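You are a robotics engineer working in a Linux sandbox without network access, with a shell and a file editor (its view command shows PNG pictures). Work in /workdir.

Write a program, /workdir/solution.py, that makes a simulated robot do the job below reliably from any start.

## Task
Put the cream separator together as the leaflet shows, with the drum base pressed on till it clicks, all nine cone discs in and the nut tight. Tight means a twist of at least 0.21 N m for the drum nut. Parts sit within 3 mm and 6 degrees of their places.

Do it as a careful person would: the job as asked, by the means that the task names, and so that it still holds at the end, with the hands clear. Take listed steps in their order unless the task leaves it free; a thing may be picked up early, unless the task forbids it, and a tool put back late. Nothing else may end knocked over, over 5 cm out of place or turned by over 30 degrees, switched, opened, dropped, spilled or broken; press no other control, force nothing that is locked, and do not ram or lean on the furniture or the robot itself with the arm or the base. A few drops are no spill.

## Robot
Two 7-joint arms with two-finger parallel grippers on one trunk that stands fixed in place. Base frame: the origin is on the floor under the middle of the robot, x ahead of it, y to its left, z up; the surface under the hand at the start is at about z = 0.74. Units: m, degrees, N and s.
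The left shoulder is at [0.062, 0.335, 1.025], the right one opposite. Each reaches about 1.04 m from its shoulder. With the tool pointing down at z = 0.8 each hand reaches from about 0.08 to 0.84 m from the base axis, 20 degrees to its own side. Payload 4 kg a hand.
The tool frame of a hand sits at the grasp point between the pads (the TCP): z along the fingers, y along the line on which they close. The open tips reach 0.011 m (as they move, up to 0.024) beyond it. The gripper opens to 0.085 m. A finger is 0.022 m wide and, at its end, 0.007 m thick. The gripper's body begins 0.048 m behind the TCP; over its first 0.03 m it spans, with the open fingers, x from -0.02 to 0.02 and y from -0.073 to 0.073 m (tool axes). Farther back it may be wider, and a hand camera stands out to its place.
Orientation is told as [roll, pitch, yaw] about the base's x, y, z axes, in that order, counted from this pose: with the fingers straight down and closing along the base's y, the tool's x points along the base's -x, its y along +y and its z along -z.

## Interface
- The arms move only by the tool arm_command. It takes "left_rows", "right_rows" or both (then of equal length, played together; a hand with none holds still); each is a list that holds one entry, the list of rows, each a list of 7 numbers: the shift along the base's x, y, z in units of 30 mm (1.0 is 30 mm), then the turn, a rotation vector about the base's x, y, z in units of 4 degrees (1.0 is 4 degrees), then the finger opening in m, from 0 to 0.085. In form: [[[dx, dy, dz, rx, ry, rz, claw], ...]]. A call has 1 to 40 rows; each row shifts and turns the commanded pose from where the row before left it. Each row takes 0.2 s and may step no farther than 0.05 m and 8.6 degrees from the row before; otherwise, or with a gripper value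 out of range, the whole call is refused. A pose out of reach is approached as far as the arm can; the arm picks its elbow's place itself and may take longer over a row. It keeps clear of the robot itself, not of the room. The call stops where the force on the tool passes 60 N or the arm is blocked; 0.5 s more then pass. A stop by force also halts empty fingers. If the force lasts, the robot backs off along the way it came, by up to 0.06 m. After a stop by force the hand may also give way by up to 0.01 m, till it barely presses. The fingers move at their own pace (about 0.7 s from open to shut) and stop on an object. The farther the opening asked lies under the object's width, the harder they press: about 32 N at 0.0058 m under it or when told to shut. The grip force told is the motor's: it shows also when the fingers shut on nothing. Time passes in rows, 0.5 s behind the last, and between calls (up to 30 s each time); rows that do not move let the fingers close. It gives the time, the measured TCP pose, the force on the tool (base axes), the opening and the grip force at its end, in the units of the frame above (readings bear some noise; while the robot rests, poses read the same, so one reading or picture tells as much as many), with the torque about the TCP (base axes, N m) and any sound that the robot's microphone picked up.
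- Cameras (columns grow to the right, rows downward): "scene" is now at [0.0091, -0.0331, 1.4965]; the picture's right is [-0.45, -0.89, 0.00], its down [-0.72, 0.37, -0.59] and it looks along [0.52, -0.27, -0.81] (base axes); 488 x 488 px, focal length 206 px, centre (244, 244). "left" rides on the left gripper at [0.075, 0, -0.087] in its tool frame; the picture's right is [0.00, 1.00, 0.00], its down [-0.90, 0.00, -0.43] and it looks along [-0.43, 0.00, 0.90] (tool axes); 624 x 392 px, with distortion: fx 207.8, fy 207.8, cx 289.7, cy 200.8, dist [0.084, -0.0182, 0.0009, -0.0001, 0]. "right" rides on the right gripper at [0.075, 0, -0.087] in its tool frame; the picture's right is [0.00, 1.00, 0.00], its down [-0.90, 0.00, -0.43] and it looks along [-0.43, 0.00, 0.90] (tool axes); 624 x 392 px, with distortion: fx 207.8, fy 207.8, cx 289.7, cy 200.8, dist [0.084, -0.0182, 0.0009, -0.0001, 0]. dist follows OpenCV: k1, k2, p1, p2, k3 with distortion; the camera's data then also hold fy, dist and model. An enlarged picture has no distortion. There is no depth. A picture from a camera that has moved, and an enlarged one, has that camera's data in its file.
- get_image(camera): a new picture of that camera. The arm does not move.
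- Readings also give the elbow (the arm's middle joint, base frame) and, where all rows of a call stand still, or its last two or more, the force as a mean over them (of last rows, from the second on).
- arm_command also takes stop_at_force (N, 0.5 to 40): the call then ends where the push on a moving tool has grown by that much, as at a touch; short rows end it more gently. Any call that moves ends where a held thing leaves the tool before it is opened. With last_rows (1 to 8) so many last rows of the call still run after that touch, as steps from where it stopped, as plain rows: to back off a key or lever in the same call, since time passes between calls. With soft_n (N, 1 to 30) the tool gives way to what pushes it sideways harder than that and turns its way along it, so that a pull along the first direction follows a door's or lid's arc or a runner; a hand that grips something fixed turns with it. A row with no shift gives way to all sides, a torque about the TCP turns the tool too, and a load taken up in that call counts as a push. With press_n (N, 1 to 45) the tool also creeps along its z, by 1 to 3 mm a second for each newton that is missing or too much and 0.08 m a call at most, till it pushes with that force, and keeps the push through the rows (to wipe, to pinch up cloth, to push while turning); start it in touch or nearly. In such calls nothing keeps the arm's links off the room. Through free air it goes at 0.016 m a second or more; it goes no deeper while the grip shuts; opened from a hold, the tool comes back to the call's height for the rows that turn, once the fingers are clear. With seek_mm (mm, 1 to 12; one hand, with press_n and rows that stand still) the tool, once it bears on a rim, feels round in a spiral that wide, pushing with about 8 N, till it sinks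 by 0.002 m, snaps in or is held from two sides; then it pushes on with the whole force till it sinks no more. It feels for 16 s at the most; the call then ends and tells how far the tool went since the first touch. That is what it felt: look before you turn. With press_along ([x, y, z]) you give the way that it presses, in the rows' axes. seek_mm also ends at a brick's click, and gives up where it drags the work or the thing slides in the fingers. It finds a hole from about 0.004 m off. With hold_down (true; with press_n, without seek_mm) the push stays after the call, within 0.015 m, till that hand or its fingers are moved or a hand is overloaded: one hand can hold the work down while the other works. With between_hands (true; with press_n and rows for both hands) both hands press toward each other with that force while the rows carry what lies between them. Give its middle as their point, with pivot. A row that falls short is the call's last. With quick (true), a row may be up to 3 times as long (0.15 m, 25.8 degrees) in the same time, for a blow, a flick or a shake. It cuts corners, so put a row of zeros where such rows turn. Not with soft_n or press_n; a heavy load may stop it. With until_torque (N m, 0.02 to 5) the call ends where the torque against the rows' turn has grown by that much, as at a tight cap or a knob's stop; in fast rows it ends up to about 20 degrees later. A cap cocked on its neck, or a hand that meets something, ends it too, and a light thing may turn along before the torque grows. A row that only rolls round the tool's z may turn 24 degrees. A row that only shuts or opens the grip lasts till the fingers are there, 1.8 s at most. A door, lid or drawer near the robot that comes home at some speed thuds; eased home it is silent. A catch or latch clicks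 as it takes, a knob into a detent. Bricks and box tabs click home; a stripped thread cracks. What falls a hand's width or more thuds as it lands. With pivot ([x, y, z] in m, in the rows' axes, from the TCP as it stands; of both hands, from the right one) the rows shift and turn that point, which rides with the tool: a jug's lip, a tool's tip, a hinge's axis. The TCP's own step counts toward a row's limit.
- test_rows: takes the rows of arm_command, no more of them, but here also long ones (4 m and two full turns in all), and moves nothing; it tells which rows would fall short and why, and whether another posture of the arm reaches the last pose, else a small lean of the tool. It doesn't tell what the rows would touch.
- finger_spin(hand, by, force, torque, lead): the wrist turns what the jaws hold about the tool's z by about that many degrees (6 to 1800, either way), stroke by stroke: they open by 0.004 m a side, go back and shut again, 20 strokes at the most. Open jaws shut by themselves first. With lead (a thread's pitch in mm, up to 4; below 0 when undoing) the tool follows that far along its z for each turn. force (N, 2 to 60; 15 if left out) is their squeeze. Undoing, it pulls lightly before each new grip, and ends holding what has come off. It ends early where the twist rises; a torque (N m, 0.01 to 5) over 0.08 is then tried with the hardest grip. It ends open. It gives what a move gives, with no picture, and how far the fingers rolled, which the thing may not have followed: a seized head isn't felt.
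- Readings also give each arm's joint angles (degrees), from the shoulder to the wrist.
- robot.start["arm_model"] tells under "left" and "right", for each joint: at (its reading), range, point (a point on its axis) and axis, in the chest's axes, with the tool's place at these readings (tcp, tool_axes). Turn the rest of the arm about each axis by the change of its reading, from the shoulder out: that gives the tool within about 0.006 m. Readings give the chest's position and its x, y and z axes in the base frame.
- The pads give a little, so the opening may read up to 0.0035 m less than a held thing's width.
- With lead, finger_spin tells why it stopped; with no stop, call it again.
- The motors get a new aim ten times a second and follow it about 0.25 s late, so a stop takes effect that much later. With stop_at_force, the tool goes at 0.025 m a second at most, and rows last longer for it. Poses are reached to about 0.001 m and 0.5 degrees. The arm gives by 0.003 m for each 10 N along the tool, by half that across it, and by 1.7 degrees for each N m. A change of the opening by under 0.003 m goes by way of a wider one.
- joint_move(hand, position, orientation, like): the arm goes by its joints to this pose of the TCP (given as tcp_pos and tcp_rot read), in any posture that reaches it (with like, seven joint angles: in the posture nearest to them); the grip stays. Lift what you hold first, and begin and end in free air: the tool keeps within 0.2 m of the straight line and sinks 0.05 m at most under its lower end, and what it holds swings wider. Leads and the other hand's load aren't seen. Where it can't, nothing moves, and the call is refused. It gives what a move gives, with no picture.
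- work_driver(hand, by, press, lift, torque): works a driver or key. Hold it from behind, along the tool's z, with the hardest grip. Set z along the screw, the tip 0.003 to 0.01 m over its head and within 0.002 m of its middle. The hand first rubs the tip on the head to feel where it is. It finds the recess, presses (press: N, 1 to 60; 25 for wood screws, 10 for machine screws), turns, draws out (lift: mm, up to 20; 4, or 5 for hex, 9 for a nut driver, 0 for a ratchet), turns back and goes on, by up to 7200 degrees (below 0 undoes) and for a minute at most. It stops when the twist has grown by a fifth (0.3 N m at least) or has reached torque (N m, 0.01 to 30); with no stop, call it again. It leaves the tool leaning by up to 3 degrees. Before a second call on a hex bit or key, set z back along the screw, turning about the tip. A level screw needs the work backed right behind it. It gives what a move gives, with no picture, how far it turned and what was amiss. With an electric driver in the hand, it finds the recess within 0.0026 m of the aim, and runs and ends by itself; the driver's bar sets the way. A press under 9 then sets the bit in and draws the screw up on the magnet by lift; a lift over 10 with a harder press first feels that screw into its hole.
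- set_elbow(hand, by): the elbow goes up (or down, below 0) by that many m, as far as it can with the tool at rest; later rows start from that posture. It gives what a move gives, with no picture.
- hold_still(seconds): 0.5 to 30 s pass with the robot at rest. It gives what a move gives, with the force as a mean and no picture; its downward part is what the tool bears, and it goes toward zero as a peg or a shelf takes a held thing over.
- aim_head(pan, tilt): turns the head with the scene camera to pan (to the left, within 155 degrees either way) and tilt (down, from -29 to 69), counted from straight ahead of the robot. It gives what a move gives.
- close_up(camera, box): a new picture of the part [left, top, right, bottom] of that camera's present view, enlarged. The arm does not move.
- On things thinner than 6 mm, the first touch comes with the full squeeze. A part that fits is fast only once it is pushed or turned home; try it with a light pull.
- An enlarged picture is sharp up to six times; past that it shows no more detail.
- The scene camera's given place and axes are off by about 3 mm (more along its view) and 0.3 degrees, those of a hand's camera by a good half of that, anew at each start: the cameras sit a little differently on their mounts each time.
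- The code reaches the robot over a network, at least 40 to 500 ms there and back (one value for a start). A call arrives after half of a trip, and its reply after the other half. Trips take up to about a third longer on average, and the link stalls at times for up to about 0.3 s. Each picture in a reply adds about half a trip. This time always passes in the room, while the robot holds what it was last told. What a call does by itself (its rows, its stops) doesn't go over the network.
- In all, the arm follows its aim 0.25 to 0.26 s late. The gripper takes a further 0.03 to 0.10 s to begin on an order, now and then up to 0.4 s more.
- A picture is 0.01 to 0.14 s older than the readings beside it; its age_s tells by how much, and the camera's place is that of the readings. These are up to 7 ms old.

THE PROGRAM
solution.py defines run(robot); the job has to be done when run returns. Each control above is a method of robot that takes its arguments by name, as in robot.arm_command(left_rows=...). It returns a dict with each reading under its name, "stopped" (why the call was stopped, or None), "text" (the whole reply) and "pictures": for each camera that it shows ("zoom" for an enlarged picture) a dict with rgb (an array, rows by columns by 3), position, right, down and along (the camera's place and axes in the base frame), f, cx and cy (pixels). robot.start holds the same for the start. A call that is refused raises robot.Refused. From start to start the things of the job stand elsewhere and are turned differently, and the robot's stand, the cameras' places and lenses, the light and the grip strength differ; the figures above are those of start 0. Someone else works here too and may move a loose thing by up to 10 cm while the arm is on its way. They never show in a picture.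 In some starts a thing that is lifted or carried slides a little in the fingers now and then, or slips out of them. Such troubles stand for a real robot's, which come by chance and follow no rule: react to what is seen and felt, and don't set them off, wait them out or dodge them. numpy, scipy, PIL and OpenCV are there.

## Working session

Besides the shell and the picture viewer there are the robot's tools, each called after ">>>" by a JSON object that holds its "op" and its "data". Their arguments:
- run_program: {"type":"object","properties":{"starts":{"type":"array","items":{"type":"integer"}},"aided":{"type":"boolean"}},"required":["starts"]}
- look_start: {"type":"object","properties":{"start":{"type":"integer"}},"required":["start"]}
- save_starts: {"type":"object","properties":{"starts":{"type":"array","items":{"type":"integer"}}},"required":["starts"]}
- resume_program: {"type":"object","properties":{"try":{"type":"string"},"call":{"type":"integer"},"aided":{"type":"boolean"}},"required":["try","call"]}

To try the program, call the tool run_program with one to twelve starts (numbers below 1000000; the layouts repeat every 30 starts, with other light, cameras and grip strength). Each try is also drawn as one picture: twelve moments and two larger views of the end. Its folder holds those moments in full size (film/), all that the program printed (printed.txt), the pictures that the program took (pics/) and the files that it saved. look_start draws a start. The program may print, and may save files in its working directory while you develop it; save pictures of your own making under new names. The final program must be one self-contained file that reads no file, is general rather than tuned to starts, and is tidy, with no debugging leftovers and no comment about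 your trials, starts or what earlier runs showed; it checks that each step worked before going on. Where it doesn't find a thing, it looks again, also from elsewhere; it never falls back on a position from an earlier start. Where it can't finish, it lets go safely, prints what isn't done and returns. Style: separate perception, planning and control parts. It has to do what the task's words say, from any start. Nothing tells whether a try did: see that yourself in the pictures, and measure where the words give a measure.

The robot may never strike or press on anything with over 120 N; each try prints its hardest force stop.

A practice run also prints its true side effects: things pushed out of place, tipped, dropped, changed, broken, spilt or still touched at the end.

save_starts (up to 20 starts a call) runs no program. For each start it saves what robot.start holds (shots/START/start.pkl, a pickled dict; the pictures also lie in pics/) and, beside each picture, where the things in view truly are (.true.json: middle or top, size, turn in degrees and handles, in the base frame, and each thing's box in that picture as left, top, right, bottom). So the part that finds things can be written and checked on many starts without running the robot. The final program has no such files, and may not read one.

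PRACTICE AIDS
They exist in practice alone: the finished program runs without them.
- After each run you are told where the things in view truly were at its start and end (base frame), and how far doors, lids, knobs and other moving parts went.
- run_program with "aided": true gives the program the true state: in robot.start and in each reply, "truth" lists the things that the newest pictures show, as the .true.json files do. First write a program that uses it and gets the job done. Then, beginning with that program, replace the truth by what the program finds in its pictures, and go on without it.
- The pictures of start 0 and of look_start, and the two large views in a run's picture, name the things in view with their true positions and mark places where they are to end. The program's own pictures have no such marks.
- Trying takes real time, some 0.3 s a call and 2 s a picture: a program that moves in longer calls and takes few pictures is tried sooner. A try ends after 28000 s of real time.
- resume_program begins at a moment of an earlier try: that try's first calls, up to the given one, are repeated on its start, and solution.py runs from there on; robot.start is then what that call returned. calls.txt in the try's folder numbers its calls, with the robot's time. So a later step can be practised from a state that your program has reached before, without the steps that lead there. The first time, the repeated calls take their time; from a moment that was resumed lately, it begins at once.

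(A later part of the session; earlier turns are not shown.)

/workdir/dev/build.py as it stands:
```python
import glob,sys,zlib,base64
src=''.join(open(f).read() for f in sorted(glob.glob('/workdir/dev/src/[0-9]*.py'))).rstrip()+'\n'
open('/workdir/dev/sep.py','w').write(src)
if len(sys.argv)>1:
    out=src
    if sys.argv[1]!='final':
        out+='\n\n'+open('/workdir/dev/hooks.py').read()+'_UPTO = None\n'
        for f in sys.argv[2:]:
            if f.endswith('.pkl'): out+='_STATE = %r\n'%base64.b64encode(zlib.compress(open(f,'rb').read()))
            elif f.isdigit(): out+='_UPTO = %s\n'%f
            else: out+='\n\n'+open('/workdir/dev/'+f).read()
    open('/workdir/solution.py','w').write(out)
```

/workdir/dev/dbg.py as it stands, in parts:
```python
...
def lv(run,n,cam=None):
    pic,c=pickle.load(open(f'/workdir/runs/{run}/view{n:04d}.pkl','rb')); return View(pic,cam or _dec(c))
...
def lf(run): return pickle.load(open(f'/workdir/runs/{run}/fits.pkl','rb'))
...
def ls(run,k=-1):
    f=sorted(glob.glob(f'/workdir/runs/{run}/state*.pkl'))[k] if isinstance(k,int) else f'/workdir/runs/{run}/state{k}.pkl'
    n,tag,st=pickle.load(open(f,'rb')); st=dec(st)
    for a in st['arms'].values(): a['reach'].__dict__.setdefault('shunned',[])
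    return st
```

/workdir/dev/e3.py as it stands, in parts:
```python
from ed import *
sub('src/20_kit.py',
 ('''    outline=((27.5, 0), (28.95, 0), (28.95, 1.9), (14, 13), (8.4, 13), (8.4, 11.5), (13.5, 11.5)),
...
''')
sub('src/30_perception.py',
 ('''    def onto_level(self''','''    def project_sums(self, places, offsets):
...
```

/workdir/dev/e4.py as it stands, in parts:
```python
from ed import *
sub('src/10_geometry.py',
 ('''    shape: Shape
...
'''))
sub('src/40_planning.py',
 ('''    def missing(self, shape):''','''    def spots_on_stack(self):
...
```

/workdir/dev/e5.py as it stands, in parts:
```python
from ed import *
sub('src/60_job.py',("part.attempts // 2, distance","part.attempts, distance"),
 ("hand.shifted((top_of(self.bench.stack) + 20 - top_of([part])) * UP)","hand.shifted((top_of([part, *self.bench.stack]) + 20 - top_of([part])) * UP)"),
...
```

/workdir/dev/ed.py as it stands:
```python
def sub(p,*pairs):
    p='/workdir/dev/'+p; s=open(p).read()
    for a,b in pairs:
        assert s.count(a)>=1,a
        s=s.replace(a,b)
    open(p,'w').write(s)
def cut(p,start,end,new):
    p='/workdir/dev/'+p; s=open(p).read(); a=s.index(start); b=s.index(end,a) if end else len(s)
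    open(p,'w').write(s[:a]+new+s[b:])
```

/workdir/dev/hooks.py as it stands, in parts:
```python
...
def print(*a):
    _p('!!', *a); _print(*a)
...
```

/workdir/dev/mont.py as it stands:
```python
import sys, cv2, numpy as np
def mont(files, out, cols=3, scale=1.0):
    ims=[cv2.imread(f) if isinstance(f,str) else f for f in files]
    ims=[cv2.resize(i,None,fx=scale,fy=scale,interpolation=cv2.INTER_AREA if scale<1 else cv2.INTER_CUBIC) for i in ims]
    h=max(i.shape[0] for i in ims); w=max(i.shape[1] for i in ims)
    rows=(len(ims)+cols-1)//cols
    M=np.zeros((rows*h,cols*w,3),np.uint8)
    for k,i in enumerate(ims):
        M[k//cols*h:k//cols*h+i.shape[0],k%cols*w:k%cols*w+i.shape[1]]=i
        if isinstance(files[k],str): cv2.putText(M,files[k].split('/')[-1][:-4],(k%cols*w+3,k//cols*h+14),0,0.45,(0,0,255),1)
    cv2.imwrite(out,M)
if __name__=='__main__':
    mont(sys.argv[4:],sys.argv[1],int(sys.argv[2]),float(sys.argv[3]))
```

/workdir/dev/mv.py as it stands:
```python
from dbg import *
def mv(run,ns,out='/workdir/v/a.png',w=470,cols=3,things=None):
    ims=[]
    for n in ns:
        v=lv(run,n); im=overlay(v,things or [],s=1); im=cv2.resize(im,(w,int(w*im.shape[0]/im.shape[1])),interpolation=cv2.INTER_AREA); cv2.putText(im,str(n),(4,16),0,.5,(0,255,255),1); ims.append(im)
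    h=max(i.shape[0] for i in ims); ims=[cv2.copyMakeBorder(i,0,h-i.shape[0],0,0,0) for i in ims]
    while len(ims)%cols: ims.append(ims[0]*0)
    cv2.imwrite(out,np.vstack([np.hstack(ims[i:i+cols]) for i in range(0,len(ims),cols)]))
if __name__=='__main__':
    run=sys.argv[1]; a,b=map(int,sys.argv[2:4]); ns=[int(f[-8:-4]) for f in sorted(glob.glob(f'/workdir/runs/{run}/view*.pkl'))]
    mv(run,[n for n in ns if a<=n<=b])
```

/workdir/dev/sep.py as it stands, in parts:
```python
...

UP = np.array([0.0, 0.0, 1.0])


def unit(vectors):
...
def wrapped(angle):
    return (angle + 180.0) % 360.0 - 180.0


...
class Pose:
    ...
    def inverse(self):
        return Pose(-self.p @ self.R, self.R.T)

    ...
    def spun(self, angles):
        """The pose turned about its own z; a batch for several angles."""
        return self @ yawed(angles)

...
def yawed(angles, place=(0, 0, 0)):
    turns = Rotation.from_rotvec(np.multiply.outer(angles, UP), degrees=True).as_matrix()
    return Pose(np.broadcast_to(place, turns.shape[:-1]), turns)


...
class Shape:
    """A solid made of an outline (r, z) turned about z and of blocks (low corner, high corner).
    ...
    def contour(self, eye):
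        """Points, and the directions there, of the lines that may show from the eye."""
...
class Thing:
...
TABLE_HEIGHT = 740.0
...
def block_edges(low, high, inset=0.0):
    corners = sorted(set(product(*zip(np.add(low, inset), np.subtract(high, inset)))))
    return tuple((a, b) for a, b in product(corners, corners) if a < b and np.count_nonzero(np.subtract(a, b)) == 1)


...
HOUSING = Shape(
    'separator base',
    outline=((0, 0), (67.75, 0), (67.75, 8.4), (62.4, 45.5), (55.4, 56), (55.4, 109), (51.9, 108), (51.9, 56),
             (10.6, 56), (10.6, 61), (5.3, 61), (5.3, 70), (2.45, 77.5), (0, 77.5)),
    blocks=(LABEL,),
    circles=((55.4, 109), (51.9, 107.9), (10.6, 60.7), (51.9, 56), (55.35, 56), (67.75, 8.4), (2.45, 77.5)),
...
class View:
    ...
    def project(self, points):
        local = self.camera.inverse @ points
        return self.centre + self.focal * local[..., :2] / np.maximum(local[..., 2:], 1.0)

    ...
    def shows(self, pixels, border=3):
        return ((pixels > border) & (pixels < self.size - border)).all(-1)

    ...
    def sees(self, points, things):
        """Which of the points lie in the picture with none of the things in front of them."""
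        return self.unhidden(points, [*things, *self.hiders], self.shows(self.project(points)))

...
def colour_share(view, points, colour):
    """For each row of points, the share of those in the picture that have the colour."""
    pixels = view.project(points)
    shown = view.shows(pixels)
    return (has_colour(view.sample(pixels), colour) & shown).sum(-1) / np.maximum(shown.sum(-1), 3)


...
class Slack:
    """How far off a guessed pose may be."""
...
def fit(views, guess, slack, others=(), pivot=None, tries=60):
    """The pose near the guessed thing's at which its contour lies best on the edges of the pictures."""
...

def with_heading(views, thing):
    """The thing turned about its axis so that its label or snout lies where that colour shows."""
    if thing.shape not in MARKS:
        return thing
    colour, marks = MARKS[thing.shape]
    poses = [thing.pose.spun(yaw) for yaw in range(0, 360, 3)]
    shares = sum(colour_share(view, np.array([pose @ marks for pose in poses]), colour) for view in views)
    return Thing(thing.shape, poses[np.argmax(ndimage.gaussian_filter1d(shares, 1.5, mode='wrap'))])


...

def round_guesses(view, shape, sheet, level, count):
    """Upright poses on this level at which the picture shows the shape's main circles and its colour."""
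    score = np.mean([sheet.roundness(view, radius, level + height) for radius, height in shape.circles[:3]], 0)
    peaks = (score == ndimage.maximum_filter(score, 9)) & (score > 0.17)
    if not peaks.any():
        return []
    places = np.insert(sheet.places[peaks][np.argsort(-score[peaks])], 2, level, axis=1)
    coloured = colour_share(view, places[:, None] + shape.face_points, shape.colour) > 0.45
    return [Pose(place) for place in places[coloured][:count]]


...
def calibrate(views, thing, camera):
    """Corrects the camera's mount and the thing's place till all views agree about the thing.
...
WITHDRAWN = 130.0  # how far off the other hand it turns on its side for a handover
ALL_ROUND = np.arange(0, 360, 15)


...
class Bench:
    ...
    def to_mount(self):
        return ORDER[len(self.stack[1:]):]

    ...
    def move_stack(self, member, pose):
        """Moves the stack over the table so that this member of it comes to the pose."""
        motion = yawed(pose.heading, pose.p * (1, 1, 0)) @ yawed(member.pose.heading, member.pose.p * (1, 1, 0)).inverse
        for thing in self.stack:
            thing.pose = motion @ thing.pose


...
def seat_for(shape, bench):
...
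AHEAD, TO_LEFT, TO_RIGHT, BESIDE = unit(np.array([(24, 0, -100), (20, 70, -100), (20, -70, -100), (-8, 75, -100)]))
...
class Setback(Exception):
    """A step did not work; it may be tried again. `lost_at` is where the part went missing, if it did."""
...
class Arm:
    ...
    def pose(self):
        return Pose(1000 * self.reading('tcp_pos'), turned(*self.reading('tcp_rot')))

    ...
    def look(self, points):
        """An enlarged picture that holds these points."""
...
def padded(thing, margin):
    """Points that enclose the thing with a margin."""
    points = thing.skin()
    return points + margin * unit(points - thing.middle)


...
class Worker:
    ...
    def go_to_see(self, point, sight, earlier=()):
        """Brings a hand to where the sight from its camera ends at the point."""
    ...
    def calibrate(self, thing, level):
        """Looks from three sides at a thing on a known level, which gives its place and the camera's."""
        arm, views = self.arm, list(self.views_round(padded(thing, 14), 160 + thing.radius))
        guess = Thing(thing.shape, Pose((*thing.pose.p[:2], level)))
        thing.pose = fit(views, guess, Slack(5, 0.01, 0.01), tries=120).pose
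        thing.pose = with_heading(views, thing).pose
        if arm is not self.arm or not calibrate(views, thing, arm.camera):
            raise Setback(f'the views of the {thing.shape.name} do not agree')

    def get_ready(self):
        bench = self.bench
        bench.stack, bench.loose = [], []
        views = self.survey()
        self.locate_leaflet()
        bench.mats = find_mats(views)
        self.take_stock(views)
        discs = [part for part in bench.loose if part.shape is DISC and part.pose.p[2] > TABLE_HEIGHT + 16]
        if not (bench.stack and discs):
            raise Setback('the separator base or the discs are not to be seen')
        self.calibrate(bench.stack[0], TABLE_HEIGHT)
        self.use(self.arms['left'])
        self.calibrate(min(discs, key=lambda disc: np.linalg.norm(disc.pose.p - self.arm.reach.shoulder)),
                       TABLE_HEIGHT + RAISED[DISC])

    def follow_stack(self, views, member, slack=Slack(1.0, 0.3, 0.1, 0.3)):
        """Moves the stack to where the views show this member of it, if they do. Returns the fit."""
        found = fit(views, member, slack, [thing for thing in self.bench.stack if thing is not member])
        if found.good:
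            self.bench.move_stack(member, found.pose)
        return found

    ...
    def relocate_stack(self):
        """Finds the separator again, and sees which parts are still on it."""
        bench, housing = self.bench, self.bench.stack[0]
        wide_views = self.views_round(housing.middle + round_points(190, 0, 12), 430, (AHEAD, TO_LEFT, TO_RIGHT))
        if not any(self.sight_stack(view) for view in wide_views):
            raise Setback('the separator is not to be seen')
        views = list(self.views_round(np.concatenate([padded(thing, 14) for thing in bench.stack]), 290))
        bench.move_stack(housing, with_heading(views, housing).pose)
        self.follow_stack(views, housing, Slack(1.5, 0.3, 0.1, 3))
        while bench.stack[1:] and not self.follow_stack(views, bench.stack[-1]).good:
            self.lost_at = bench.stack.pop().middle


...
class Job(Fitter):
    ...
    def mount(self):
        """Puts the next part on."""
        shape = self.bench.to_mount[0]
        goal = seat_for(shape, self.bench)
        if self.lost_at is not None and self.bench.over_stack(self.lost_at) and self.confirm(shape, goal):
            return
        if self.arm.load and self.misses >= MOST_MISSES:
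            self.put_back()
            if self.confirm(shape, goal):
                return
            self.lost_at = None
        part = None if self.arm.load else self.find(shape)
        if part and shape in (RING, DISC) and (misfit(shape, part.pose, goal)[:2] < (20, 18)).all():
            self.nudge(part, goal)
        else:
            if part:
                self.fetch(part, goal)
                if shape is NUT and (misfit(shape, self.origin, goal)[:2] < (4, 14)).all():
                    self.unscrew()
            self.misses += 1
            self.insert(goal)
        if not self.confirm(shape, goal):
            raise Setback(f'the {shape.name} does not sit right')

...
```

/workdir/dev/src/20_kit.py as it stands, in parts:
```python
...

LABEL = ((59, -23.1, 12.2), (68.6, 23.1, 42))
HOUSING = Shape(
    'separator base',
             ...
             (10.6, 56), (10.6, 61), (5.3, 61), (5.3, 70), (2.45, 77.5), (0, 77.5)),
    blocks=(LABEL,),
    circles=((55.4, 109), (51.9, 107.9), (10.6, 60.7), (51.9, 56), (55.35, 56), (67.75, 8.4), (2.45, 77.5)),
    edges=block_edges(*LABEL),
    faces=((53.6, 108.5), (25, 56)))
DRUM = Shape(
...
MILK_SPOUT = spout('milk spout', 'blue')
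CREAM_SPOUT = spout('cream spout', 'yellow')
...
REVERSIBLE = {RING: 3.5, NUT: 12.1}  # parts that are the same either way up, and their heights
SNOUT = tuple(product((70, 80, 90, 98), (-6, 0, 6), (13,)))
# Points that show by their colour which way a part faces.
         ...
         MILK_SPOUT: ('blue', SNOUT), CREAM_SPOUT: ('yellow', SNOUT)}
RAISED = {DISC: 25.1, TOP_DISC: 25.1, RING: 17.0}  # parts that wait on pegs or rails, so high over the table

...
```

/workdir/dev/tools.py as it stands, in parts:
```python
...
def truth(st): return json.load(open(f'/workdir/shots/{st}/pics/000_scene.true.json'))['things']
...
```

View /workdir/v/a.png

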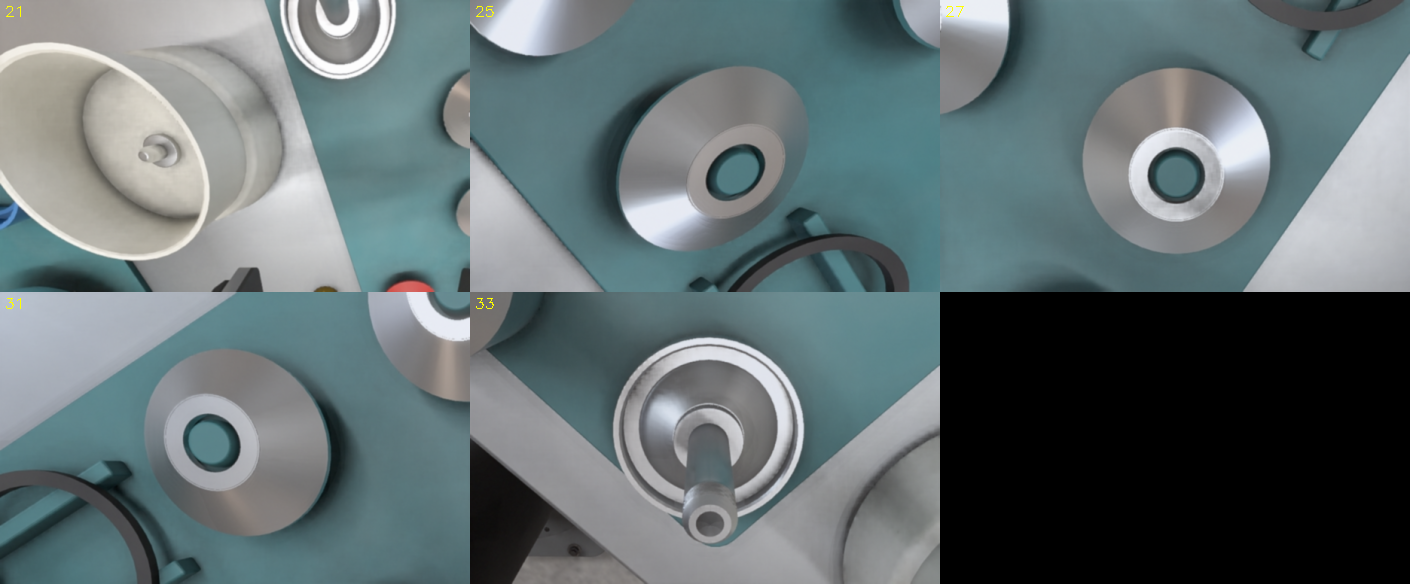

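```bash
cd /workdir/dev; python3 - <<'E'
from mv import *
st=ls('022_start12',0)
h=st['bench'].stack[0] if 'bench' in st else None
print(st.keys())
mv('022_start12',[7,9,11,15,17,21],things=[h] if h else None)
E
```

```text
dict_keys(['bench', 'arm', 'extra', 'sounds', 'arms'])
```

View /workdir/v/a.png

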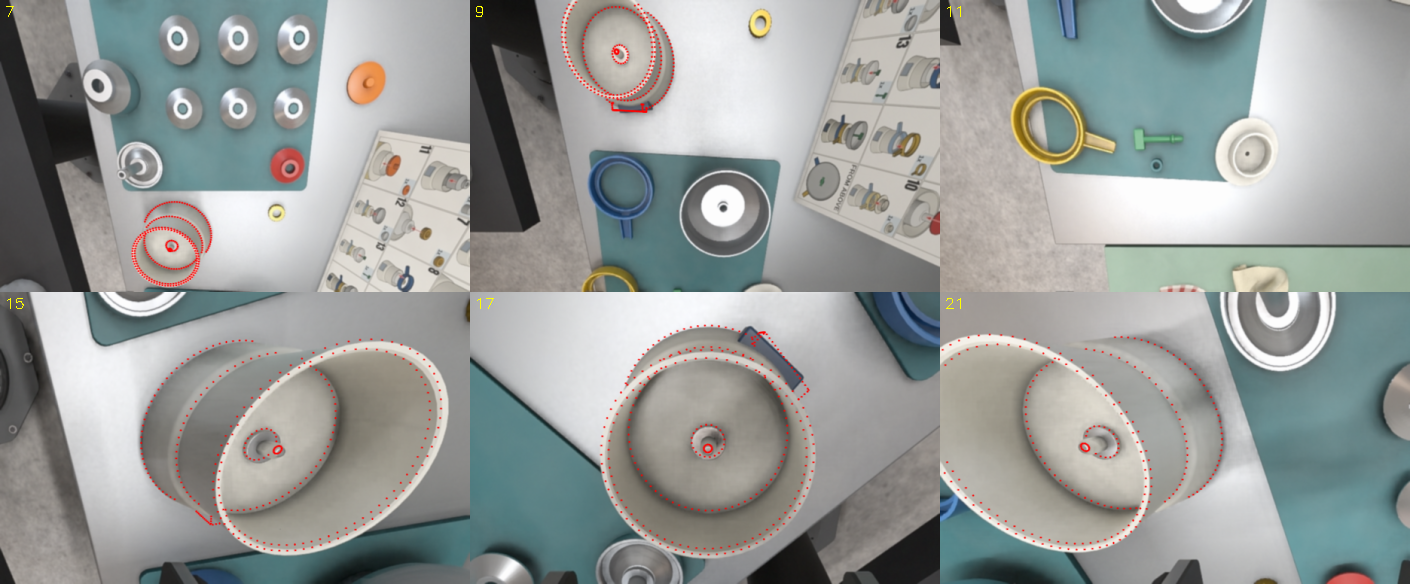

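```bash
cd /workdir/dev; python3 - <<'E'
from dbg import *
import json
for run in sorted(glob.glob('/workdir/runs/0*')):
    r=run.split('/')[-1]; s=int(r.split('start')[1])
    try: st=ls(r,0)
    except Exception as e: continue
    try:
        b=st['bench']; h=b.stack[0].pose.heading
    except Exception as e: continue
    tr={}
    for f in glob.glob(f'/workdir/shots/{s}/pics/*.true.json'):
        d=json.load(open(f))
        for x in (d if isinstance(d,list) else d.get('things')): tr[x['name']]=x
    sp={t.shape.name:round(t.pose.heading) for t in b.loose if 'spout' in t.shape.name}
    print(r,'base',round(h,1),tr['separator base']['yaw'],tr['separator base']['size'],sp,[tr[k]['yaw'] for k in sp if k in tr])
E
```

```text
008_start0 base -174.9 -85.0 [0.134, 0.136, 0.109] {'milk spout': -94, 'cream spout': -94} [-5.0, -5.0]
009_start0 base -174.8 -85.0 [0.134, 0.136, 0.109] {'milk spout': -94, 'cream spout': -94} [-5.0, -5.0]
011_start0 base -175.3 -85.0 [0.134, 0.136, 0.109] {'cream spout': -94, 'milk spout': -94} [-5.0, -5.0]
011_start4 base 179.4 -90.0 [0.134, 0.136, 0.109] {'cream spout': 176, 'milk spout': 88} [-93.0, 179.0]
012_start4 base 179.4 -90.0 [0.134, 0.136, 0.109] {'cream spout': 176, 'milk spout': 88} [-93.0, 179.0]
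014_start1 base 177.3 -92.0 [0.134, 0.136, 0.109] {'cream spout': 127, 'milk spout': -21} [-143.0, 68.0]
015_start1 base 177.2 -92.0 [0.134, 0.136, 0.109] {'cream spout': 127, 'milk spout': -21} [-143.0, 68.0]
015_start2 base -178.1 -88.0 [0.134, 0.136, 0.109] {'cream spout': -147, 'milk spout': -86} [-57.0, 3.0]
016_start1 base 177.4 -92.0 [0.134, 0.136, 0.109] {} []
017_start5 base 178.0 -91.0 [0.134, 0.136, 0.109] {'milk spout': 107, 'cream spout': 176} [-162.0, -93.0]
017_start6 base -178.5 -88.0 [0.134, 0.136, 0.109] {'cream spout': 101, 'milk spout': -96} [-169.0, -7.0]
018_start5 base 178.0 -91.0 [0.134, 0.136, 0.109] {'milk spout': 107, 'cream spout': 176} [-162.0, -93.0]
019_start6 base -178.6 -88.0 [0.134, 0.136, 0.109] {'cream spout': 101, 'milk spout': -96} [-169.0, -7.0]
019_start7 base 179.2 -90.0 [0.134, 0.136, 0.109] {'milk spout': -86, 'cream spout': -158} [3.0, -68.0]
020_start8 base -178.2 -88.0 [0.134, 0.136, 0.109] {'milk spout': -24, 'cream spout': 0} [66.0, 91.0]
020_start9 base 177.1 -92.0 [0.134, 0.136, 0.109] {'milk spout': 61, 'cream spout': 10} [153.0, 100.0]
021_start10 base 176.6 -93.0 [0.134, 0.136, 0.109] {'milk spout': -86, 'cream spout': 36} [3.0, 126.0]
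021_start11 base 172.6 -97.0 [0.134, 0.136, 0.109] {'milk spout': -89, 'cream spout': -103} [0.0, -12.0]
022_start12 base -92.7 6.0 [0.134, 0.136, 0.109] {} []
022_start13 base 171.2 -98.0 [0.134, 0.136, 0.109] {'milk spout': 22, 'cream spout': -153} [113.0, -64.0]
```

```bash
cd /workdir/dev; cat tools.py | head -60; python3 - <<'E'
from dbg import *
run='022_start12'
st=ls(run,0); h=st['bench'].stack[0]
cam=st['arms']['right']['camera']
ims=[]
for n in (9,15,17,21):
    v=lv(run,n,cam)
    row=[]
    for hd in (-92.7,-84):
        t=Thing(HOUSING,yawed(hd,h.pose.p))
        c=v.project(t.pose@np.array([64,0,30.]))
        s=4
        im=cv2.resize(np.clip(v.rgb,0,255).astype(np.uint8)[...,::-1],None,fx=s,fy=s,interpolation=cv2.INTER_CUBIC)
        pts,d=HOUSING.contour(t.pose.inverse@v.camera.p); pts=t.pose@pts
        vis=v.sees(pts,[t])
        for p in v.project(pts[vis]): cv2.circle(im,tuple((p*s).astype(int)),2,(0,0,255),-1)
        c=(v.project(yawed(-88,h.pose.p)@np.array([64,0,30.]))*s).astype(int)
        im=cv2.copyMakeBorder(im,400,400,400,400,0)
        row.append(cv2.resize(im[c[1]+400-250:c[1]+400+250,c[0]+400-250:c[0]+400+250],(360,360),interpolation=cv2.INTER_AREA))
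    ims.append(np.vstack(row))
cv2.imwrite('/workdir/v/a.png',np.hstack(ims))
E
```

```text
import sys,pickle,time,os,glob,json
sys.path.insert(0,'/workdir/dev')
os.system('python3 /workdir/dev/build.py')
from sep import *
from mont import mont
np.set_printoptions(precision=2,suppress=True,linewidth=170)
def overlay(view,things,s=2,crop=None,others=(),gamma=0.8,col=(0,0,255)):
    im=cv2.resize(view.rgb[...,::-1],None,fx=s,fy=s,interpolation=cv2.INTER_CUBIC); im=(255*(np.clip(im,0,255)/255.)**gamma).astype(np.uint8); A=[]
    for t in things:
        if not (t.shape.circles or t.shape.edges): continue
        P,_=t.shape.contour(t.pose.inverse@view.camera.p); P=t.pose@P
        for u in view.project(P[view.sees(P,[t,*others])]):
            cv2.circle(im,(int(u[0]*s*8-4),int(u[1]*s*8-4)),int(3+2.5*s),col,-1,cv2.LINE_AA,3); A.append(u*s)
    if crop and A:
        A=np.array(A); c=(A.min(0)+A.max(0))/2; h=max(np.ptp(A,axis=0))*0.58
        M=np.array([[crop/2/h,0,crop/2-c[0]*crop/2/h],[0,crop/2/h,crop/2-c[1]*crop/2/h]]); im=cv2.warpAffine(im,M,(crop,crop),flags=cv2.INTER_AREA)
    return im
def ps(p): return f'({p.p[0]:.1f},{p.p[1]:.1f},{p.p[2]:.1f}) tilt {p.tilt:.1f} hd {p.heading:.1f}'
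def refine(groups,make,x,free,rngs=(5,4,3,2.5,2,1.5,1.2,1,1),others=None,prior=0.3):
    """groups: list of (views,pose); make(x)->Shape"""
    x=np.array(x,float); poses=[g[1] for g in groups]; n=len(free); x0=x.copy()
    for rng in rngs:
        s0=make(x); ss=[]
        for i in free:
            y=x.copy(); y[i]+=1e-4; s=make(y); s.__dict__['ball']=s0.ball; ss.append(s)
        J=[];r=[];W=[]
        for gi,(V,_) in enumerate(groups):
            pose=poses[gi]
            for v in V:
                eye=pose.inverse@v.camera.p; P,D=s0.contour(eye); Pw=pose@P; vis=v.sees(Pw,[Thing(s0,pose)]); px=v.project(Pw[vis]); t=unit(v.project(Pw[vis]+0.01*D[vis]@pose.R.T)-px); nr=t[:,::-1]*(1,-1)
                j=np.zeros((vis.sum(),n+6*len(groups)))
                for k,s in enumerate(ss):
                    Q=s.contour(eye)[0]
                    if len(Q)==len(P): j[:,k]=((v.project(pose@Q[vis])-px)*nr).sum(1)/1e-4
                for k in range(6): j[:,n+6*gi+k]=((v.project(pose.stepped(np.eye(6)[k]*1e-3)@P[vis])-px)*nr).sum(1)/1e-3
                o,e=edges_across(v,px,t,3*rng); w=e*np.exp(-.5*(o/rng)**2); b=w.argmax(1); i=np.arange(len(b))
                J.append(j); r.append(o[i,b]); W.append(w[i,b])
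        J,r,W=map(np.concatenate,(J,r,W)); pr=np.r_[np.full(n,prior),np.full(6*len(groups),0.05)]
        d=np.linalg.solve(J.T@(J*W[:,None])+np.diag(pr),J.T@(r*W)+pr*np.r_[(x0-x)[free],np.zeros(6*len(groups))])
        x[free]+=d[:n]; poses=[p.stepped(d[n+6*i:n+6*i+6]) for i,p in enumerate(poses)]
    return x,poses,np.mean(W>0.2)
def circ(shape,circles=None):
    from dataclasses import replace
    c=np.array(circles or shape.circles,float)
    return (lambda x: replace(shape,circles=tuple(map(tuple,x.reshape(-1,2))))),c.ravel(),[i for i in range(c.size) if i!=1]
def truth(st): return json.load(open(f'/workdir/shots/{st}/pics/000_scene.true.json'))['things']
def load7(st):
    L=pickle.load(open(f'/workdir/runs/007_start{st}/log.pkl','rb')); C={h:Camera(p) for h,p in L[5]['start']['pictures'].items()}
    return [View(z,C[z['hand']]) for z in L[:5]]
```

View /workdir/v/a.png

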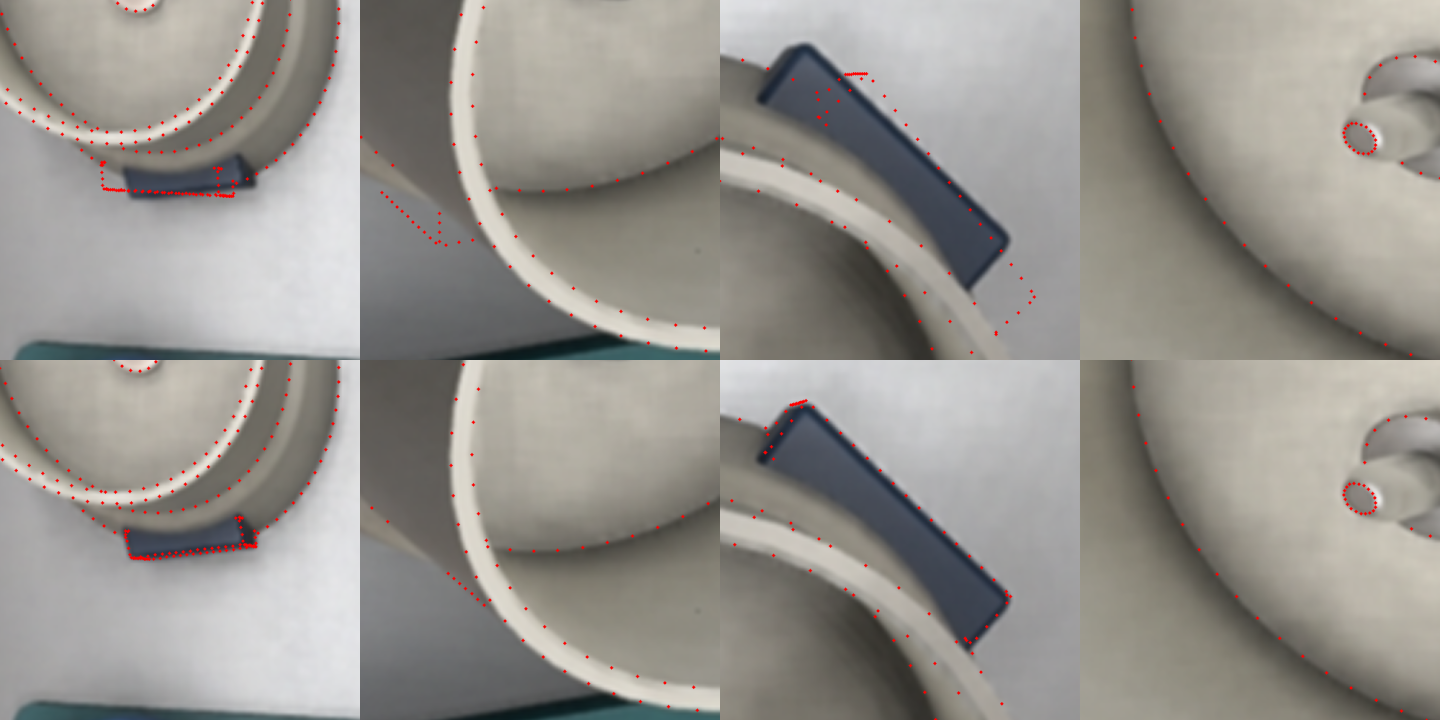

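```bash
cd /workdir/dev; cat ed.py; cat hooks.py; cat drops.py z1.py; cat build.py
```

```text
def sub(p,*pairs):
    p='/workdir/dev/'+p; s=open(p).read()
    for a,b in pairs:
        assert s.count(a)>=1,a
        s=s.replace(a,b)
    open(p,'w').write(s)
def cut(p,start,end,new):
    p='/workdir/dev/'+p; s=open(p).read(); a=s.index(start); b=s.index(end,a) if end else len(s)
    open(p,'w').write(s[:a]+new+s[b:])
# ---- development hooks (not part of the final program)
import pickle as _pk, base64 as _b64, io as _io, zlib as _z, sys as _sys, traceback as _tb, time as _time, copy as _copy
np.set_printoptions(precision=1, suppress=True, linewidth=200)
_SH = {k: v for k, v in list(globals().items()) if isinstance(v, Shape)}
_LOG = open('log.txt', 'w'); _N = [0]; _FITS = []; _JOB = [None]
def _p(*a):
    _LOG.write(' '.join(map(str, a)) + '\n'); _LOG.flush()
def _ps(p): return f'({p.p[0]:.1f},{p.p[1]:.1f},{p.p[2]:.1f} t{p.tilt:.1f} h{p.heading:.1f})'
def _enc(o):
    if isinstance(o, Shape):
        for k, v in _SH.items():
            if v is o: return ('#S', k)
        return ('#B', o.name, [[list(map(float, c)) for c in b] for b in o.blocks])
    if isinstance(o, Pose): return ('#P', o.p.tolist(), o.R.tolist())
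    if isinstance(o, np.ndarray): return ('#A', o.tolist(), str(o.dtype))
    if isinstance(o, np.generic): return o.item()
    if isinstance(o, (Thing, Camera, Bench, Slack, Reach)): return ('#O', type(o).__name__, _enc(o.__dict__))
    if isinstance(o, dict): return {k: _enc(v) for k, v in o.items()}
    if isinstance(o, (list, tuple)): return [_enc(v) for v in o]
    return o
def _dec(o):
    if isinstance(o, tuple):
        if o[0] == '#S': return _SH[o[1]]
        if o[0] == '#B': return Shape(o[1], blocks=tuple((tuple(a), tuple(b)) for a, b in o[2]))
        if o[0] == '#P': return Pose(o[1], o[2])
        if o[0] == '#A': return np.array(o[1], o[2])
        x = object.__new__(globals()[o[1]]); x.__dict__.update(_dec(o[2])); return x
    if isinstance(o, dict): return {k: _dec(v) for k, v in o.items()}
    if isinstance(o, list): return [_dec(v) for v in o]
    return o
def _where():
    return '>'.join(f.name for f in _tb.extract_stack()[:-2] if not f.name.startswith(('_', '<')) and f.name not in ('run', 'play', 'call', 'go', 'main', 'view', 'close_up'))[-60:]
_call = Link.call
_CMD = {}
def _logged(self, control, **k):
    _N[0] += 1
    before = self.readings
    r = _call(self, control, **k)
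    if control == 'close_up':
        z = r['pictures']['zoom']; z['n'] = _N[0]; z['hand'] = k['camera']
    o = {a: b for a, b in k.items() if not a.endswith('rows') and a != 'hand'}
    side = 'left' if 'left_rows' in k or k.get('hand') == 'left' else 'right'
    if 'left_tcp_pos' in r and control != 'close_up':
        pos = np.array(r[side + '_tcp_pos']) * 1000
        if control == 'arm_command':
            _CMD[side] = _CMD.get(side, np.array(before[side + '_tcp_pos']) * 1000) + 30 * np.array(k[side + '_rows'][0])[:, :3].sum(0)
        off = pos - _CMD.get(side, pos)
        if r['stopped'] or 'press_n' in k or control != 'arm_command': _CMD[side] = pos
        tail = ' '.join(l for l in r['text'].split('\n') if not l.startswith(('left_', 'right_', 'time', 'chest', 'head pan', 'left joints allow', 'right joints allow')))
        tail = tail.replace("the commanded pose now lies on the row's line, as far along as the tool got", '').replace('the force on the tool changed by as much as was asked', 'TOUCH')
        _p(_N[0], f"{r['time']:.0f}s", _where()[-28:], '' if control == 'arm_command' else control, side[0], pos, np.round(r[side + '_tcp_rot']).astype(int), 'F', np.array(r[side + '_force']), f"w{r[side + '_gripper_width'] * 1000:.1f}", 'q', np.round(r[side + '_joint angles'][2:]).astype(int), o or '', tail[:400])
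    return r
Link.call = _logged
_vinit = View.__init__
def _view(self, picture, camera):
    _vinit(self, picture, camera); self.n = picture.get('n'); self.raw = picture
    if self.n: _pk.dump((dict(picture), _enc(camera)), open(f'view{self.n:04d}.pkl', 'wb'))
View.__init__ = _view
_fit = fit
def fit(views, guess, slack, others=(), pivot=None, tries=60):
    f = _fit(views, guess, slack, others, pivot, tries)
    w = _where()
    if 'search' not in w:
        s = guess.pose.step_to(f.pose)
        _p('   fit', w.split('>')[-2] if w.endswith('>fit') else w.split('>')[-1], [v.n for v in views], guess.shape.name, _ps(f.pose), 'step', s, f'm{f.match:.2f} s{f.seen:.2f}')
        _FITS.append(dict(views=[v.n for v in views], where=w, guess=_enc(guess), slack=_enc(slack), others=_enc(list(others)), pivot=_enc(pivot), tries=tries, pose=_enc(f.pose), match=f.match, hiders=[_enc(v.hiders) for v in views], cams=[_enc(v.camera) for v in views]))
    return f
def _checkpoint(job, tag):
    st = dict(bench=job.bench, arm=job.arm.side, extra={k: v for k, v in job.__dict__.items() if k not in ('link', 'arms', 'arm', 'bench', 'random')}, sounds=job.link.sounds,
              arms={s: {k: (v if k != 'lens' else {a: b for a, b in v.items() if a != 'rgb'}) for k, v in a.__dict__.items() if k != 'link'} for s, a in job.arms.items()})
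    _pk.dump((_N[0], tag, _enc(st)), open(f'state{_N[0]:04d}.pkl', 'wb')); _pk.dump(_FITS, open('fits.pkl', 'wb'))
    _p('== checkpoint', _N[0], tag)
def _restore(robot, blob):
    n, tag, st = _pk.loads(_z.decompress(_b64.b64decode(blob))); st = _dec(st); _N[0] = n
    job = object.__new__(Job); job.link = Link(robot); job.arms = {}; job.bench = st['bench']; job.fastened = False; job.__dict__.update(st['extra']); job.random = np.random.default_rng(0); job.link.sounds = st.get('sounds', [])
    if 'left_tcp_pos' not in robot.start: job.link.call('hold_still', seconds=0.5)
    for s, d in st['arms'].items():
        a = object.__new__(Arm); a.__dict__.update(d); a.reach.__dict__.setdefault('shunned', []); a.__dict__.setdefault('swung', False); a.link = job.link; a.lens['rgb'] = np.zeros((392, 624, 3), np.uint8); job.arms[s] = a
    job.arm = job.arms[st['arm']]
    return job
_mount = Job.mount
def _mount_logged(self):
    _JOB[0] = self; _checkpoint(self, self.bench.to_mount[0].name)
    _mount(self)
    t = self.bench.stack[-1]; b = self.bench.stack[0]; rel = b.pose.inverse @ t.pose
    _p('## placed', t.shape.name, _ps(rel), self.arm.side)
Job.mount = _mount_logged
_print = print
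def print(*a):
    _p('!!', *a); _print(*a)
_STATE = None
# forced drops at a random point of the carry; parts that cannot be recovered are skipped
_D = dict(rng=None, tried=set(), p=0.6, upto=1.0)
_travel0 = Arm.travel
def _travel_drop(self, goal, obstacles):
    job = _JOB[0]
    if job is None or not self.load or 'stage' not in _where(): return _travel0(self, goal, obstacles)
    if _D['rng'] is None: _D['rng'] = np.random.default_rng(int(abs(job.bench.stack[0].pose.p[1]) * 1000))
    key = len(ORDER) - len(job.bench.to_mount), len(ORDER)
    first = key not in _D['tried']; _D['tried'].add(key)
    if not first or _D['rng'].random() > _D['p']: return _travel0(self, goal, obstacles)
    legs = plan_route(self.reach, self.aim, goal, self.turn_to(goal), self.points, obstacles, True)
    strides = [20.0] + [42.0] * (len(legs) - 2) + [25.0]
    poses = [pose for leg, stride in zip(legs, strides) if leg[2] or np.linalg.norm(leg[0].step_to(leg[1])) > 0.1 for pose in self.leg(*leg, stride)]
    k = int(_D['rng'].integers(1, len(poses)))
    if _D.get('zone'):
        d = [np.linalg.norm(((q @ self.load.pose).p - job.bench.stack[0].pose.p)[:2]) for q in poses]
        ks = [i for i in range(1, len(poses) - 1) if 8 < d[i] < 62] or [len(poses) - 3]
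        k = int(_D['rng'].choice(ks))
    if k > 36:
        self.play(poses[:k - 20]); poses = poses[k - 20:]; k = 20
    way = [self.aim, *poses[:k + 2]]
    rows = [[*map(float, a.step_to(b) / (30, 30, 30, 4, 4, 4)), float(self.opening if i < k else min(self.width + 5, 85)) / 1000] for i, (a, b) in enumerate(zip(way, way[1:]))]
    _p('!! DROP', self.load.shape.name, 'row', k, 'of', len(poses), _ps(way[k] @ self.load.pose))
    self.opening = min(self.width + 5, 85)
    self.link.call('arm_command', **{f'{self.side}_rows': [rows]})
    self.aim = self.pose
    lost, self.load = Thing(self.load.shape, self.load_pose), None
    raise Setback(f'the {lost.shape.name} left the fingers', lost.middle)
Arm.travel = _travel_drop
def _skip(job):
    global ORDER
    i = len(job.bench.stack) - 1; shape = ORDER[i]
    ORDER = ORDER[:i] + ORDER[i + 1:]
    extra = [t for t in job.bench.loose if t.shape is shape][job.bench.to_mount.count(shape):]
    job.bench.fixtures += extra; job.bench.loose = [t for t in job.bench.loose if t not in extra]; job.lost_at = None
class _Skipped(Exception): pass
_insert0 = Job.insert
def _insert_nonut(self, goal):
    if self.arm.load.shape is not NUT: return _insert0(self, goal)
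    self.stage(goal); self.put_back(); raise _Skipped()
Job.insert = _insert_nonut
def _only(job, shapes):
    global ORDER
    ORDER = tuple(shapes)
    keep = []
    for t in sorted(job.bench.loose, key=lambda t: np.linalg.norm(t.pose.p - job.bench.stack[0].pose.p)):
        (keep if ORDER.count(t.shape) > sum(k.shape is t.shape for k in keep) else job.bench.fixtures).append(t)
    job.bench.loose = keep
def _setup(job): pass
def run(robot):
    try:
        if _STATE: job = _restore(robot, _STATE)
        else:
            job = Job(robot)
            job.persist(job.get_ready)
            _setup(job)
        while job.bench.to_mount and len(job.bench.stack) - 1 < (_UPTO or 99):
            shape = job.bench.to_mount[0]
            try: job.persist(job.mount, tries=7)
            except _Skipped: _skip(job)
            except Exception as e:
                _p(_tb.format_exc() if not isinstance(e, Setback) else '', '!! GAVE UP', shape.name); _print('GAVE UP', shape.name, repr(e))
                if shape in (DRUM, MILK_SPOUT, CREAM_SPOUT, CHAMBER, BOWL) or _D.get('zone'): raise
                job.give_up(); _skip(job)
        _checkpoint(job, 'end')
        job.park(job.arm)
    except Exception as e:
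        _p(_tb.format_exc()); _print('FAILED', repr(e)); _pk.dump(_FITS, open('fits.pkl', 'wb'))
def _setup(job):
    _D.update(zone=True, p=1.0)
    if job.bench.stack[0].pose.p[1] > -120:
        _only(job, (MILK_SPOUT, CREAM_SPOUT, CHAMBER, FLOAT, BOWL, PLUG))
    else:
        _D['p'] = 0.75
        _only(job, (DRUM, RING, *[DISC] * 9, TOP_DISC, HOOD))
import glob,sys,zlib,base64
src=''.join(open(f).read() for f in sorted(glob.glob('/workdir/dev/src/[0-9]*.py'))).rstrip()+'\n'
open('/workdir/dev/sep.py','w').write(src)
if len(sys.argv)>1:
    out=src
    if sys.argv[1]!='final':
        out+='\n\n'+open('/workdir/dev/hooks.py').read()+'_UPTO = None\n'
        for f in sys.argv[2:]:
            if f.endswith('.pkl'): out+='_STATE = %r\n'%base64.b64encode(zlib.compress(open(f,'rb').read()))
            elif f.isdigit(): out+='_UPTO = %s\n'%f
            else: out+='\n\n'+open('/workdir/dev/'+f).read()
    open('/workdir/solution.py','w').write(out)
```

```bash
cd /workdir/dev; cat > t10.py <<'E'
from dbg import *
import json
LB=Shape('label',blocks=HOUSING.blocks,edges=block_edges(*HOUSING.blocks[0]))
def lfit(view,h):
    return [fit([view], Thing(LB, pose), Slack(0.3, 0.3, 0.05, 8), [Thing(HOUSING, pose)], pose.p, 30) for pose in h.pose.spun(ALL_ROUND)]
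for run in sorted(glob.glob('/workdir/runs/0*')):
    r=run.split('/')[-1]; s=int(r.split('start')[1])
    if r[:3] not in('011','015','017','019','020','021','022'): continue
    try: st=ls(r,0); h=st['bench'].stack[0]; cam=st['arms']['right']['camera']
    except Exception as e: continue
    tr=[x for x in truth(s) if x['name']=='separator base'][0]['yaw']-90
    ns=[f['views'] for f in lf(r) if len(f['views'])==3][0]
    for n in ns:
        v=lv(r,n,cam); t=time.time(); F=lfit(v,h)
        key=lambda f: f.match*min(1,f.seen/0.3)
        ok=[f for f in F if abs(wrapped(f.pose.heading-tr))<2]; bad=[f for f in F if abs(wrapped(f.pose.heading-tr))>=2]
        o=max(ok,key=key,default=None); b=max(bad,key=key)
        print(r,n,'ok',o and f'{wrapped(o.pose.heading-tr):.1f} m{o.match:.2f} s{o.seen:.2f}','| bad',f'{wrapped(b.pose.heading-tr):.1f} m{b.match:.2f} s{b.seen:.2f}',f'{time.time()-t:.1f}s')
E
python3 t10.py
```

```text
011_start0 13 ok 0.9 m0.83 s0.49 | bad 38.1 m0.51 s0.41 0.7s
011_start0 15 ok -0.3 m0.00 s0.00 | bad 89.8 m0.50 s0.29 0.5s
011_start0 17 ok 0.2 m0.89 s0.25 | bad -33.4 m0.60 s0.50 0.7s
011_start4 13 ok -0.7 m0.78 s0.53 | bad -43.5 m0.35 s0.58 0.6s
011_start4 15 ok -0.6 m0.00 s0.00 | bad 100.6 m0.30 s0.32 0.5s
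011_start4 17 ok -0.2 m0.86 s0.30 | bad -152.0 m0.41 s0.38 0.7s
015_start1 13 ok -1.0 m0.81 s0.57 | bad -61.9 m0.43 s0.53 0.8s
015_start1 15 ok -0.8 m0.00 s0.00 | bad 93.8 m0.38 s0.30 0.7s
015_start1 17 ok -0.3 m0.90 s0.33 | bad -95.3 m0.47 s0.52 0.7s
015_start2 13 ok -0.6 m0.90 s0.32 | bad -137.9 m0.50 s0.38 0.7s
015_start2 15 ok 0.2 m0.79 s0.16 | bad 36.6 m0.46 s0.26 0.6s
015_start2 17 ok -0.1 m0.00 s0.00 | bad -154.5 m0.38 s0.49 0.7s
017_start5 15 ok -1.0 m0.81 s0.53 | bad 37.1 m0.34 s0.41 0.8s
017_start5 17 ok -1.0 m0.00 s0.00 | bad -142.5 m0.28 s0.24 0.6s
017_start5 21 ok -0.5 m0.85 s0.31 | bad -32.7 m0.44 s0.59 0.7s
017_start6 13 ok -0.6 m0.77 s0.53 | bad -39.3 m0.41 s0.53 0.8s
017_start6 15 ok -0.5 m0.00 s0.00 | bad 121.7 m0.34 s0.32 0.6s
017_start6 17 ok -0.5 m0.81 s0.58 | bad -3.2 m0.38 s0.57 0.8s
019_start6 13 ok -0.7 m0.73 s0.53 | bad -43.4 m0.42 s0.58 0.8s
019_start6 15 ok -0.6 m0.00 s0.00 | bad 145.2 m0.34 s0.24 0.6s
019_start6 17 ok -0.6 m0.78 s0.58 | bad -38.4 m0.38 s0.36 0.7s
019_start7 14 ok -0.8 m0.81 s0.56 | bad -43.6 m0.43 s0.59 0.8s
019_start7 16 ok -0.8 m0.00 s0.00 | bad 134.9 m0.46 s0.38 0.6s
019_start7 20 ok -0.5 m0.87 s0.28 | bad -151.4 m0.52 s0.41 0.8s
020_start8 14 ok -0.6 m0.81 s0.54 | bad -97.4 m0.42 s0.31 0.7s
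020_start8 16 ok -0.2 m0.00 s0.00 | bad 91.9 m0.46 s0.29 0.6s
020_start8 20 ok 0.6 m0.88 s0.30 | bad -156.5 m0.50 s0.34 0.7s
020_start9 15 ok -1.0 m0.84 s0.57 | bad -38.0 m0.43 s0.52 0.7s
020_start9 17 ok -0.9 m0.00 s0.00 | bad 124.8 m0.35 s0.37 0.6s
020_start9 20 ok -0.5 m0.85 s0.35 | bad -131.2 m0.39 s0.43 0.7s
021_start10 15 ok -0.5 m0.86 s0.57 | bad 48.3 m0.43 s0.39 0.7s
021_start10 17 ok -0.4 m0.00 s0.00 | bad 126.7 m0.34 s0.36 0.5s
021_start10 21 ok -0.0 m0.90 s0.33 | bad -93.9 m0.44 s0.51 0.6s
021_start11 15 ok -0.4 m0.81 s0.58 | bad -37.9 m0.53 s0.48 0.6s
021_start11 17 ok -0.4 m0.00 s0.00 | bad 128.9 m0.31 s0.37 0.5s
021_start11 21 ok -0.1 m0.84 s0.32 | bad -140.7 m0.44 s0.41 0.7s
022_start12 15 ok None | bad -96.7 m0.39 s0.55 0.7s
022_start12 17 ok -0.4 m0.81 s0.33 | bad 40.2 m0.38 s0.31 0.6s
022_start12 21 ok None | bad 153.1 m0.44 s0.51 0.6s
022_start13 14 ok -0.8 m0.84 s0.58 | bad -35.1 m0.40 s0.52 0.6s
022_start13 16 ok -0.8 m0.00 s0.00 | bad -127.6 m0.38 s0.24 0.6s
022_start13 20 ok -0.7 m0.88 s0.36 | bad -126.3 m0.49 s0.39 0.6s
```

```bash
cd /workdir/dev; python3 - <<'E'
from ed import *
sub('src/20_kit.py',
("LABEL = ((59, -23.1, 12.2), (68.6, 23.1, 42))\n","PLATE = ((59, -23.1, 12.2), (68.6, 23.1, 42))\nLABEL = Shape('label', blocks=(PLATE,), edges=block_edges(*PLATE))\n"),
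("    blocks=(LABEL,),\n","    blocks=(PLATE,),\n"),
("    edges=block_edges(*LABEL),\n",""))
cut('src/20_kit.py',"SNOUT = tuple(","RAISED =","""SPOUTS = (MILK_SPOUT, CREAM_SPOUT)
SNOUT = tuple(product((70, 80, 90, 98), (-6, 0, 6), (13,)))  # points that show by their colour which way a spout faces
""")
cut('src/30_perception.py',"def with_heading",None,open('/workdir/dev/src/30_perception.py').read().split("def with_heading")[1].join(["def with_heading",""])) if 'def with_heading' in open('/workdir/dev/src/30_perception.py').read() else None
E
grep -n "def with_heading\|def faces_so\|MARKS" src/*.py
```

```text
src/32_search.py:38:def with_heading(views, thing):
src/32_search.py:40:    if thing.shape not in MARKS:
src/32_search.py:42:    colour, marks = MARKS[thing.shape]
src/32_search.py:48:def faces_so(views, thing, if_hidden):
src/32_search.py:50:    if thing.shape not in MARKS:
src/32_search.py:52:    colour, marks = MARKS[thing.shape]
```

```bash
cd /workdir/dev; python3 - <<'E'
from ed import *
cut('src/32_search.py',"def with_heading","def round_guesses",'''def with_heading(views, thing):
    """The thing, if it is a spout, turned about its axis so that its snout lies where its colour shows."""
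    if thing.shape not in SPOUTS:
        return thing
    poses = [thing.pose.spun(yaw) for yaw in range(0, 360, 3)]
    shares = sum(colour_share(view, np.array([pose @ SNOUT for pose in poses]), thing.shape.colour) for view in views)
    return Thing(thing.shape, poses[np.argmax(ndimage.gaussian_filter1d(shares, 1.5, mode='wrap'))])


def faces_so(views, thing, if_hidden):
    """Whether the views show the thing's snout, if it has one, where its pose puts it."""
    if thing.shape not in SPOUTS:
        return True
    snout = thing.pose @ SNOUT
    shares = [colour_share(view, snout[None, seen], thing.shape.colour)[0]
              for view in views if (seen := view.sees(snout, [])).sum() > 5]
    return max(shares) > 0.3 if shares else if_hidden


def find_label(view, stack):
    """The pose of the stack's base with the heading at which the view plainly shows its label, or None."""
    fits = [fit([view], Thing(LABEL, pose), Slack(0.3, 0.3, 0.05, 8), [Thing(HOUSING, pose), *stack[1:]], pose.p, 30)
            for pose in stack[0].pose.spun(ALL_ROUND)]
    best = max(fits, key=lambda found: found.match * (found.seen > 0.24))
    return yawed(best.pose.heading, stack[0].pose.p) if best.match > 0.68 and best.seen > 0.24 else None


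''')
sub('src/40_planning.py',("ALL_ROUND = np.arange(0, 360, 15)\n",""))
sub('src/10_geometry.py',("UP = np.array([0.0, 0.0, 1.0])\n","UP = np.array([0.0, 0.0, 1.0])\nALL_ROUND = np.arange(0, 360, 15)\n"))
sub('src/60_job.py',
('''        thing.pose = with_heading(views, thing).pose
        if arm is not self.arm or not calibrate(views, thing, arm.camera):
            raise Setback(f'the views of the {thing.shape.name} do not agree')
''','''        if arm is not self.arm or not calibrate(views, thing, arm.camera):
            raise Setback(f'the views of the {thing.shape.name} do not agree')
        return views

    def read_label(self, views=()):
        """Turns the stack to where its label shows, in these views or in new ones. Returns whether it does."""
        housing = self.bench.stack[0]

        def from_the_sides():
            for turn in (0, 35, -35, 120, -120):
                with suppress(Setback):
                    self.go_to_see(housing.pose.spun(turn) @ (150, 0, 30), 240 * AHEAD)
                    yield self.arm.look(padded(housing, 14))

        pose = next(filter(None, (find_label(view, self.bench.stack) for view in chain(views, from_the_sides()))), None)
        if pose:
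            self.bench.move_stack(housing, pose)
        return bool(pose)
'''),
("        self.calibrate(bench.stack[0], TABLE_HEIGHT)\n","        self.read_label(self.calibrate(bench.stack[0], TABLE_HEIGHT))\n"),
('''        bench.move_stack(housing, with_heading(views, housing).pose)
        self.follow_stack(views, housing, Slack(1.5, 0.3, 0.1, 3))
''','''        self.follow_stack(views, housing, Slack(1.5, 0.3, 0.1, 0.3))
        self.read_label(views)
'''),
('''        shape = self.bench.to_mount[0]
        goal = seat_for(shape, self.bench)
''','''        shape = self.bench.to_mount[0]
        if shape in SPOUTS and not (self.arm.load or self.read_label()):
            self.relocate_stack()
            raise Setback('the label of the separator base is not to be seen')
        goal = seat_for(shape, self.bench)
'''))
E
python3 build.py; python3 -c "import sep"; python3 --version; awk 'length>120' sep.py
```

```text
Python 3.13.15
```

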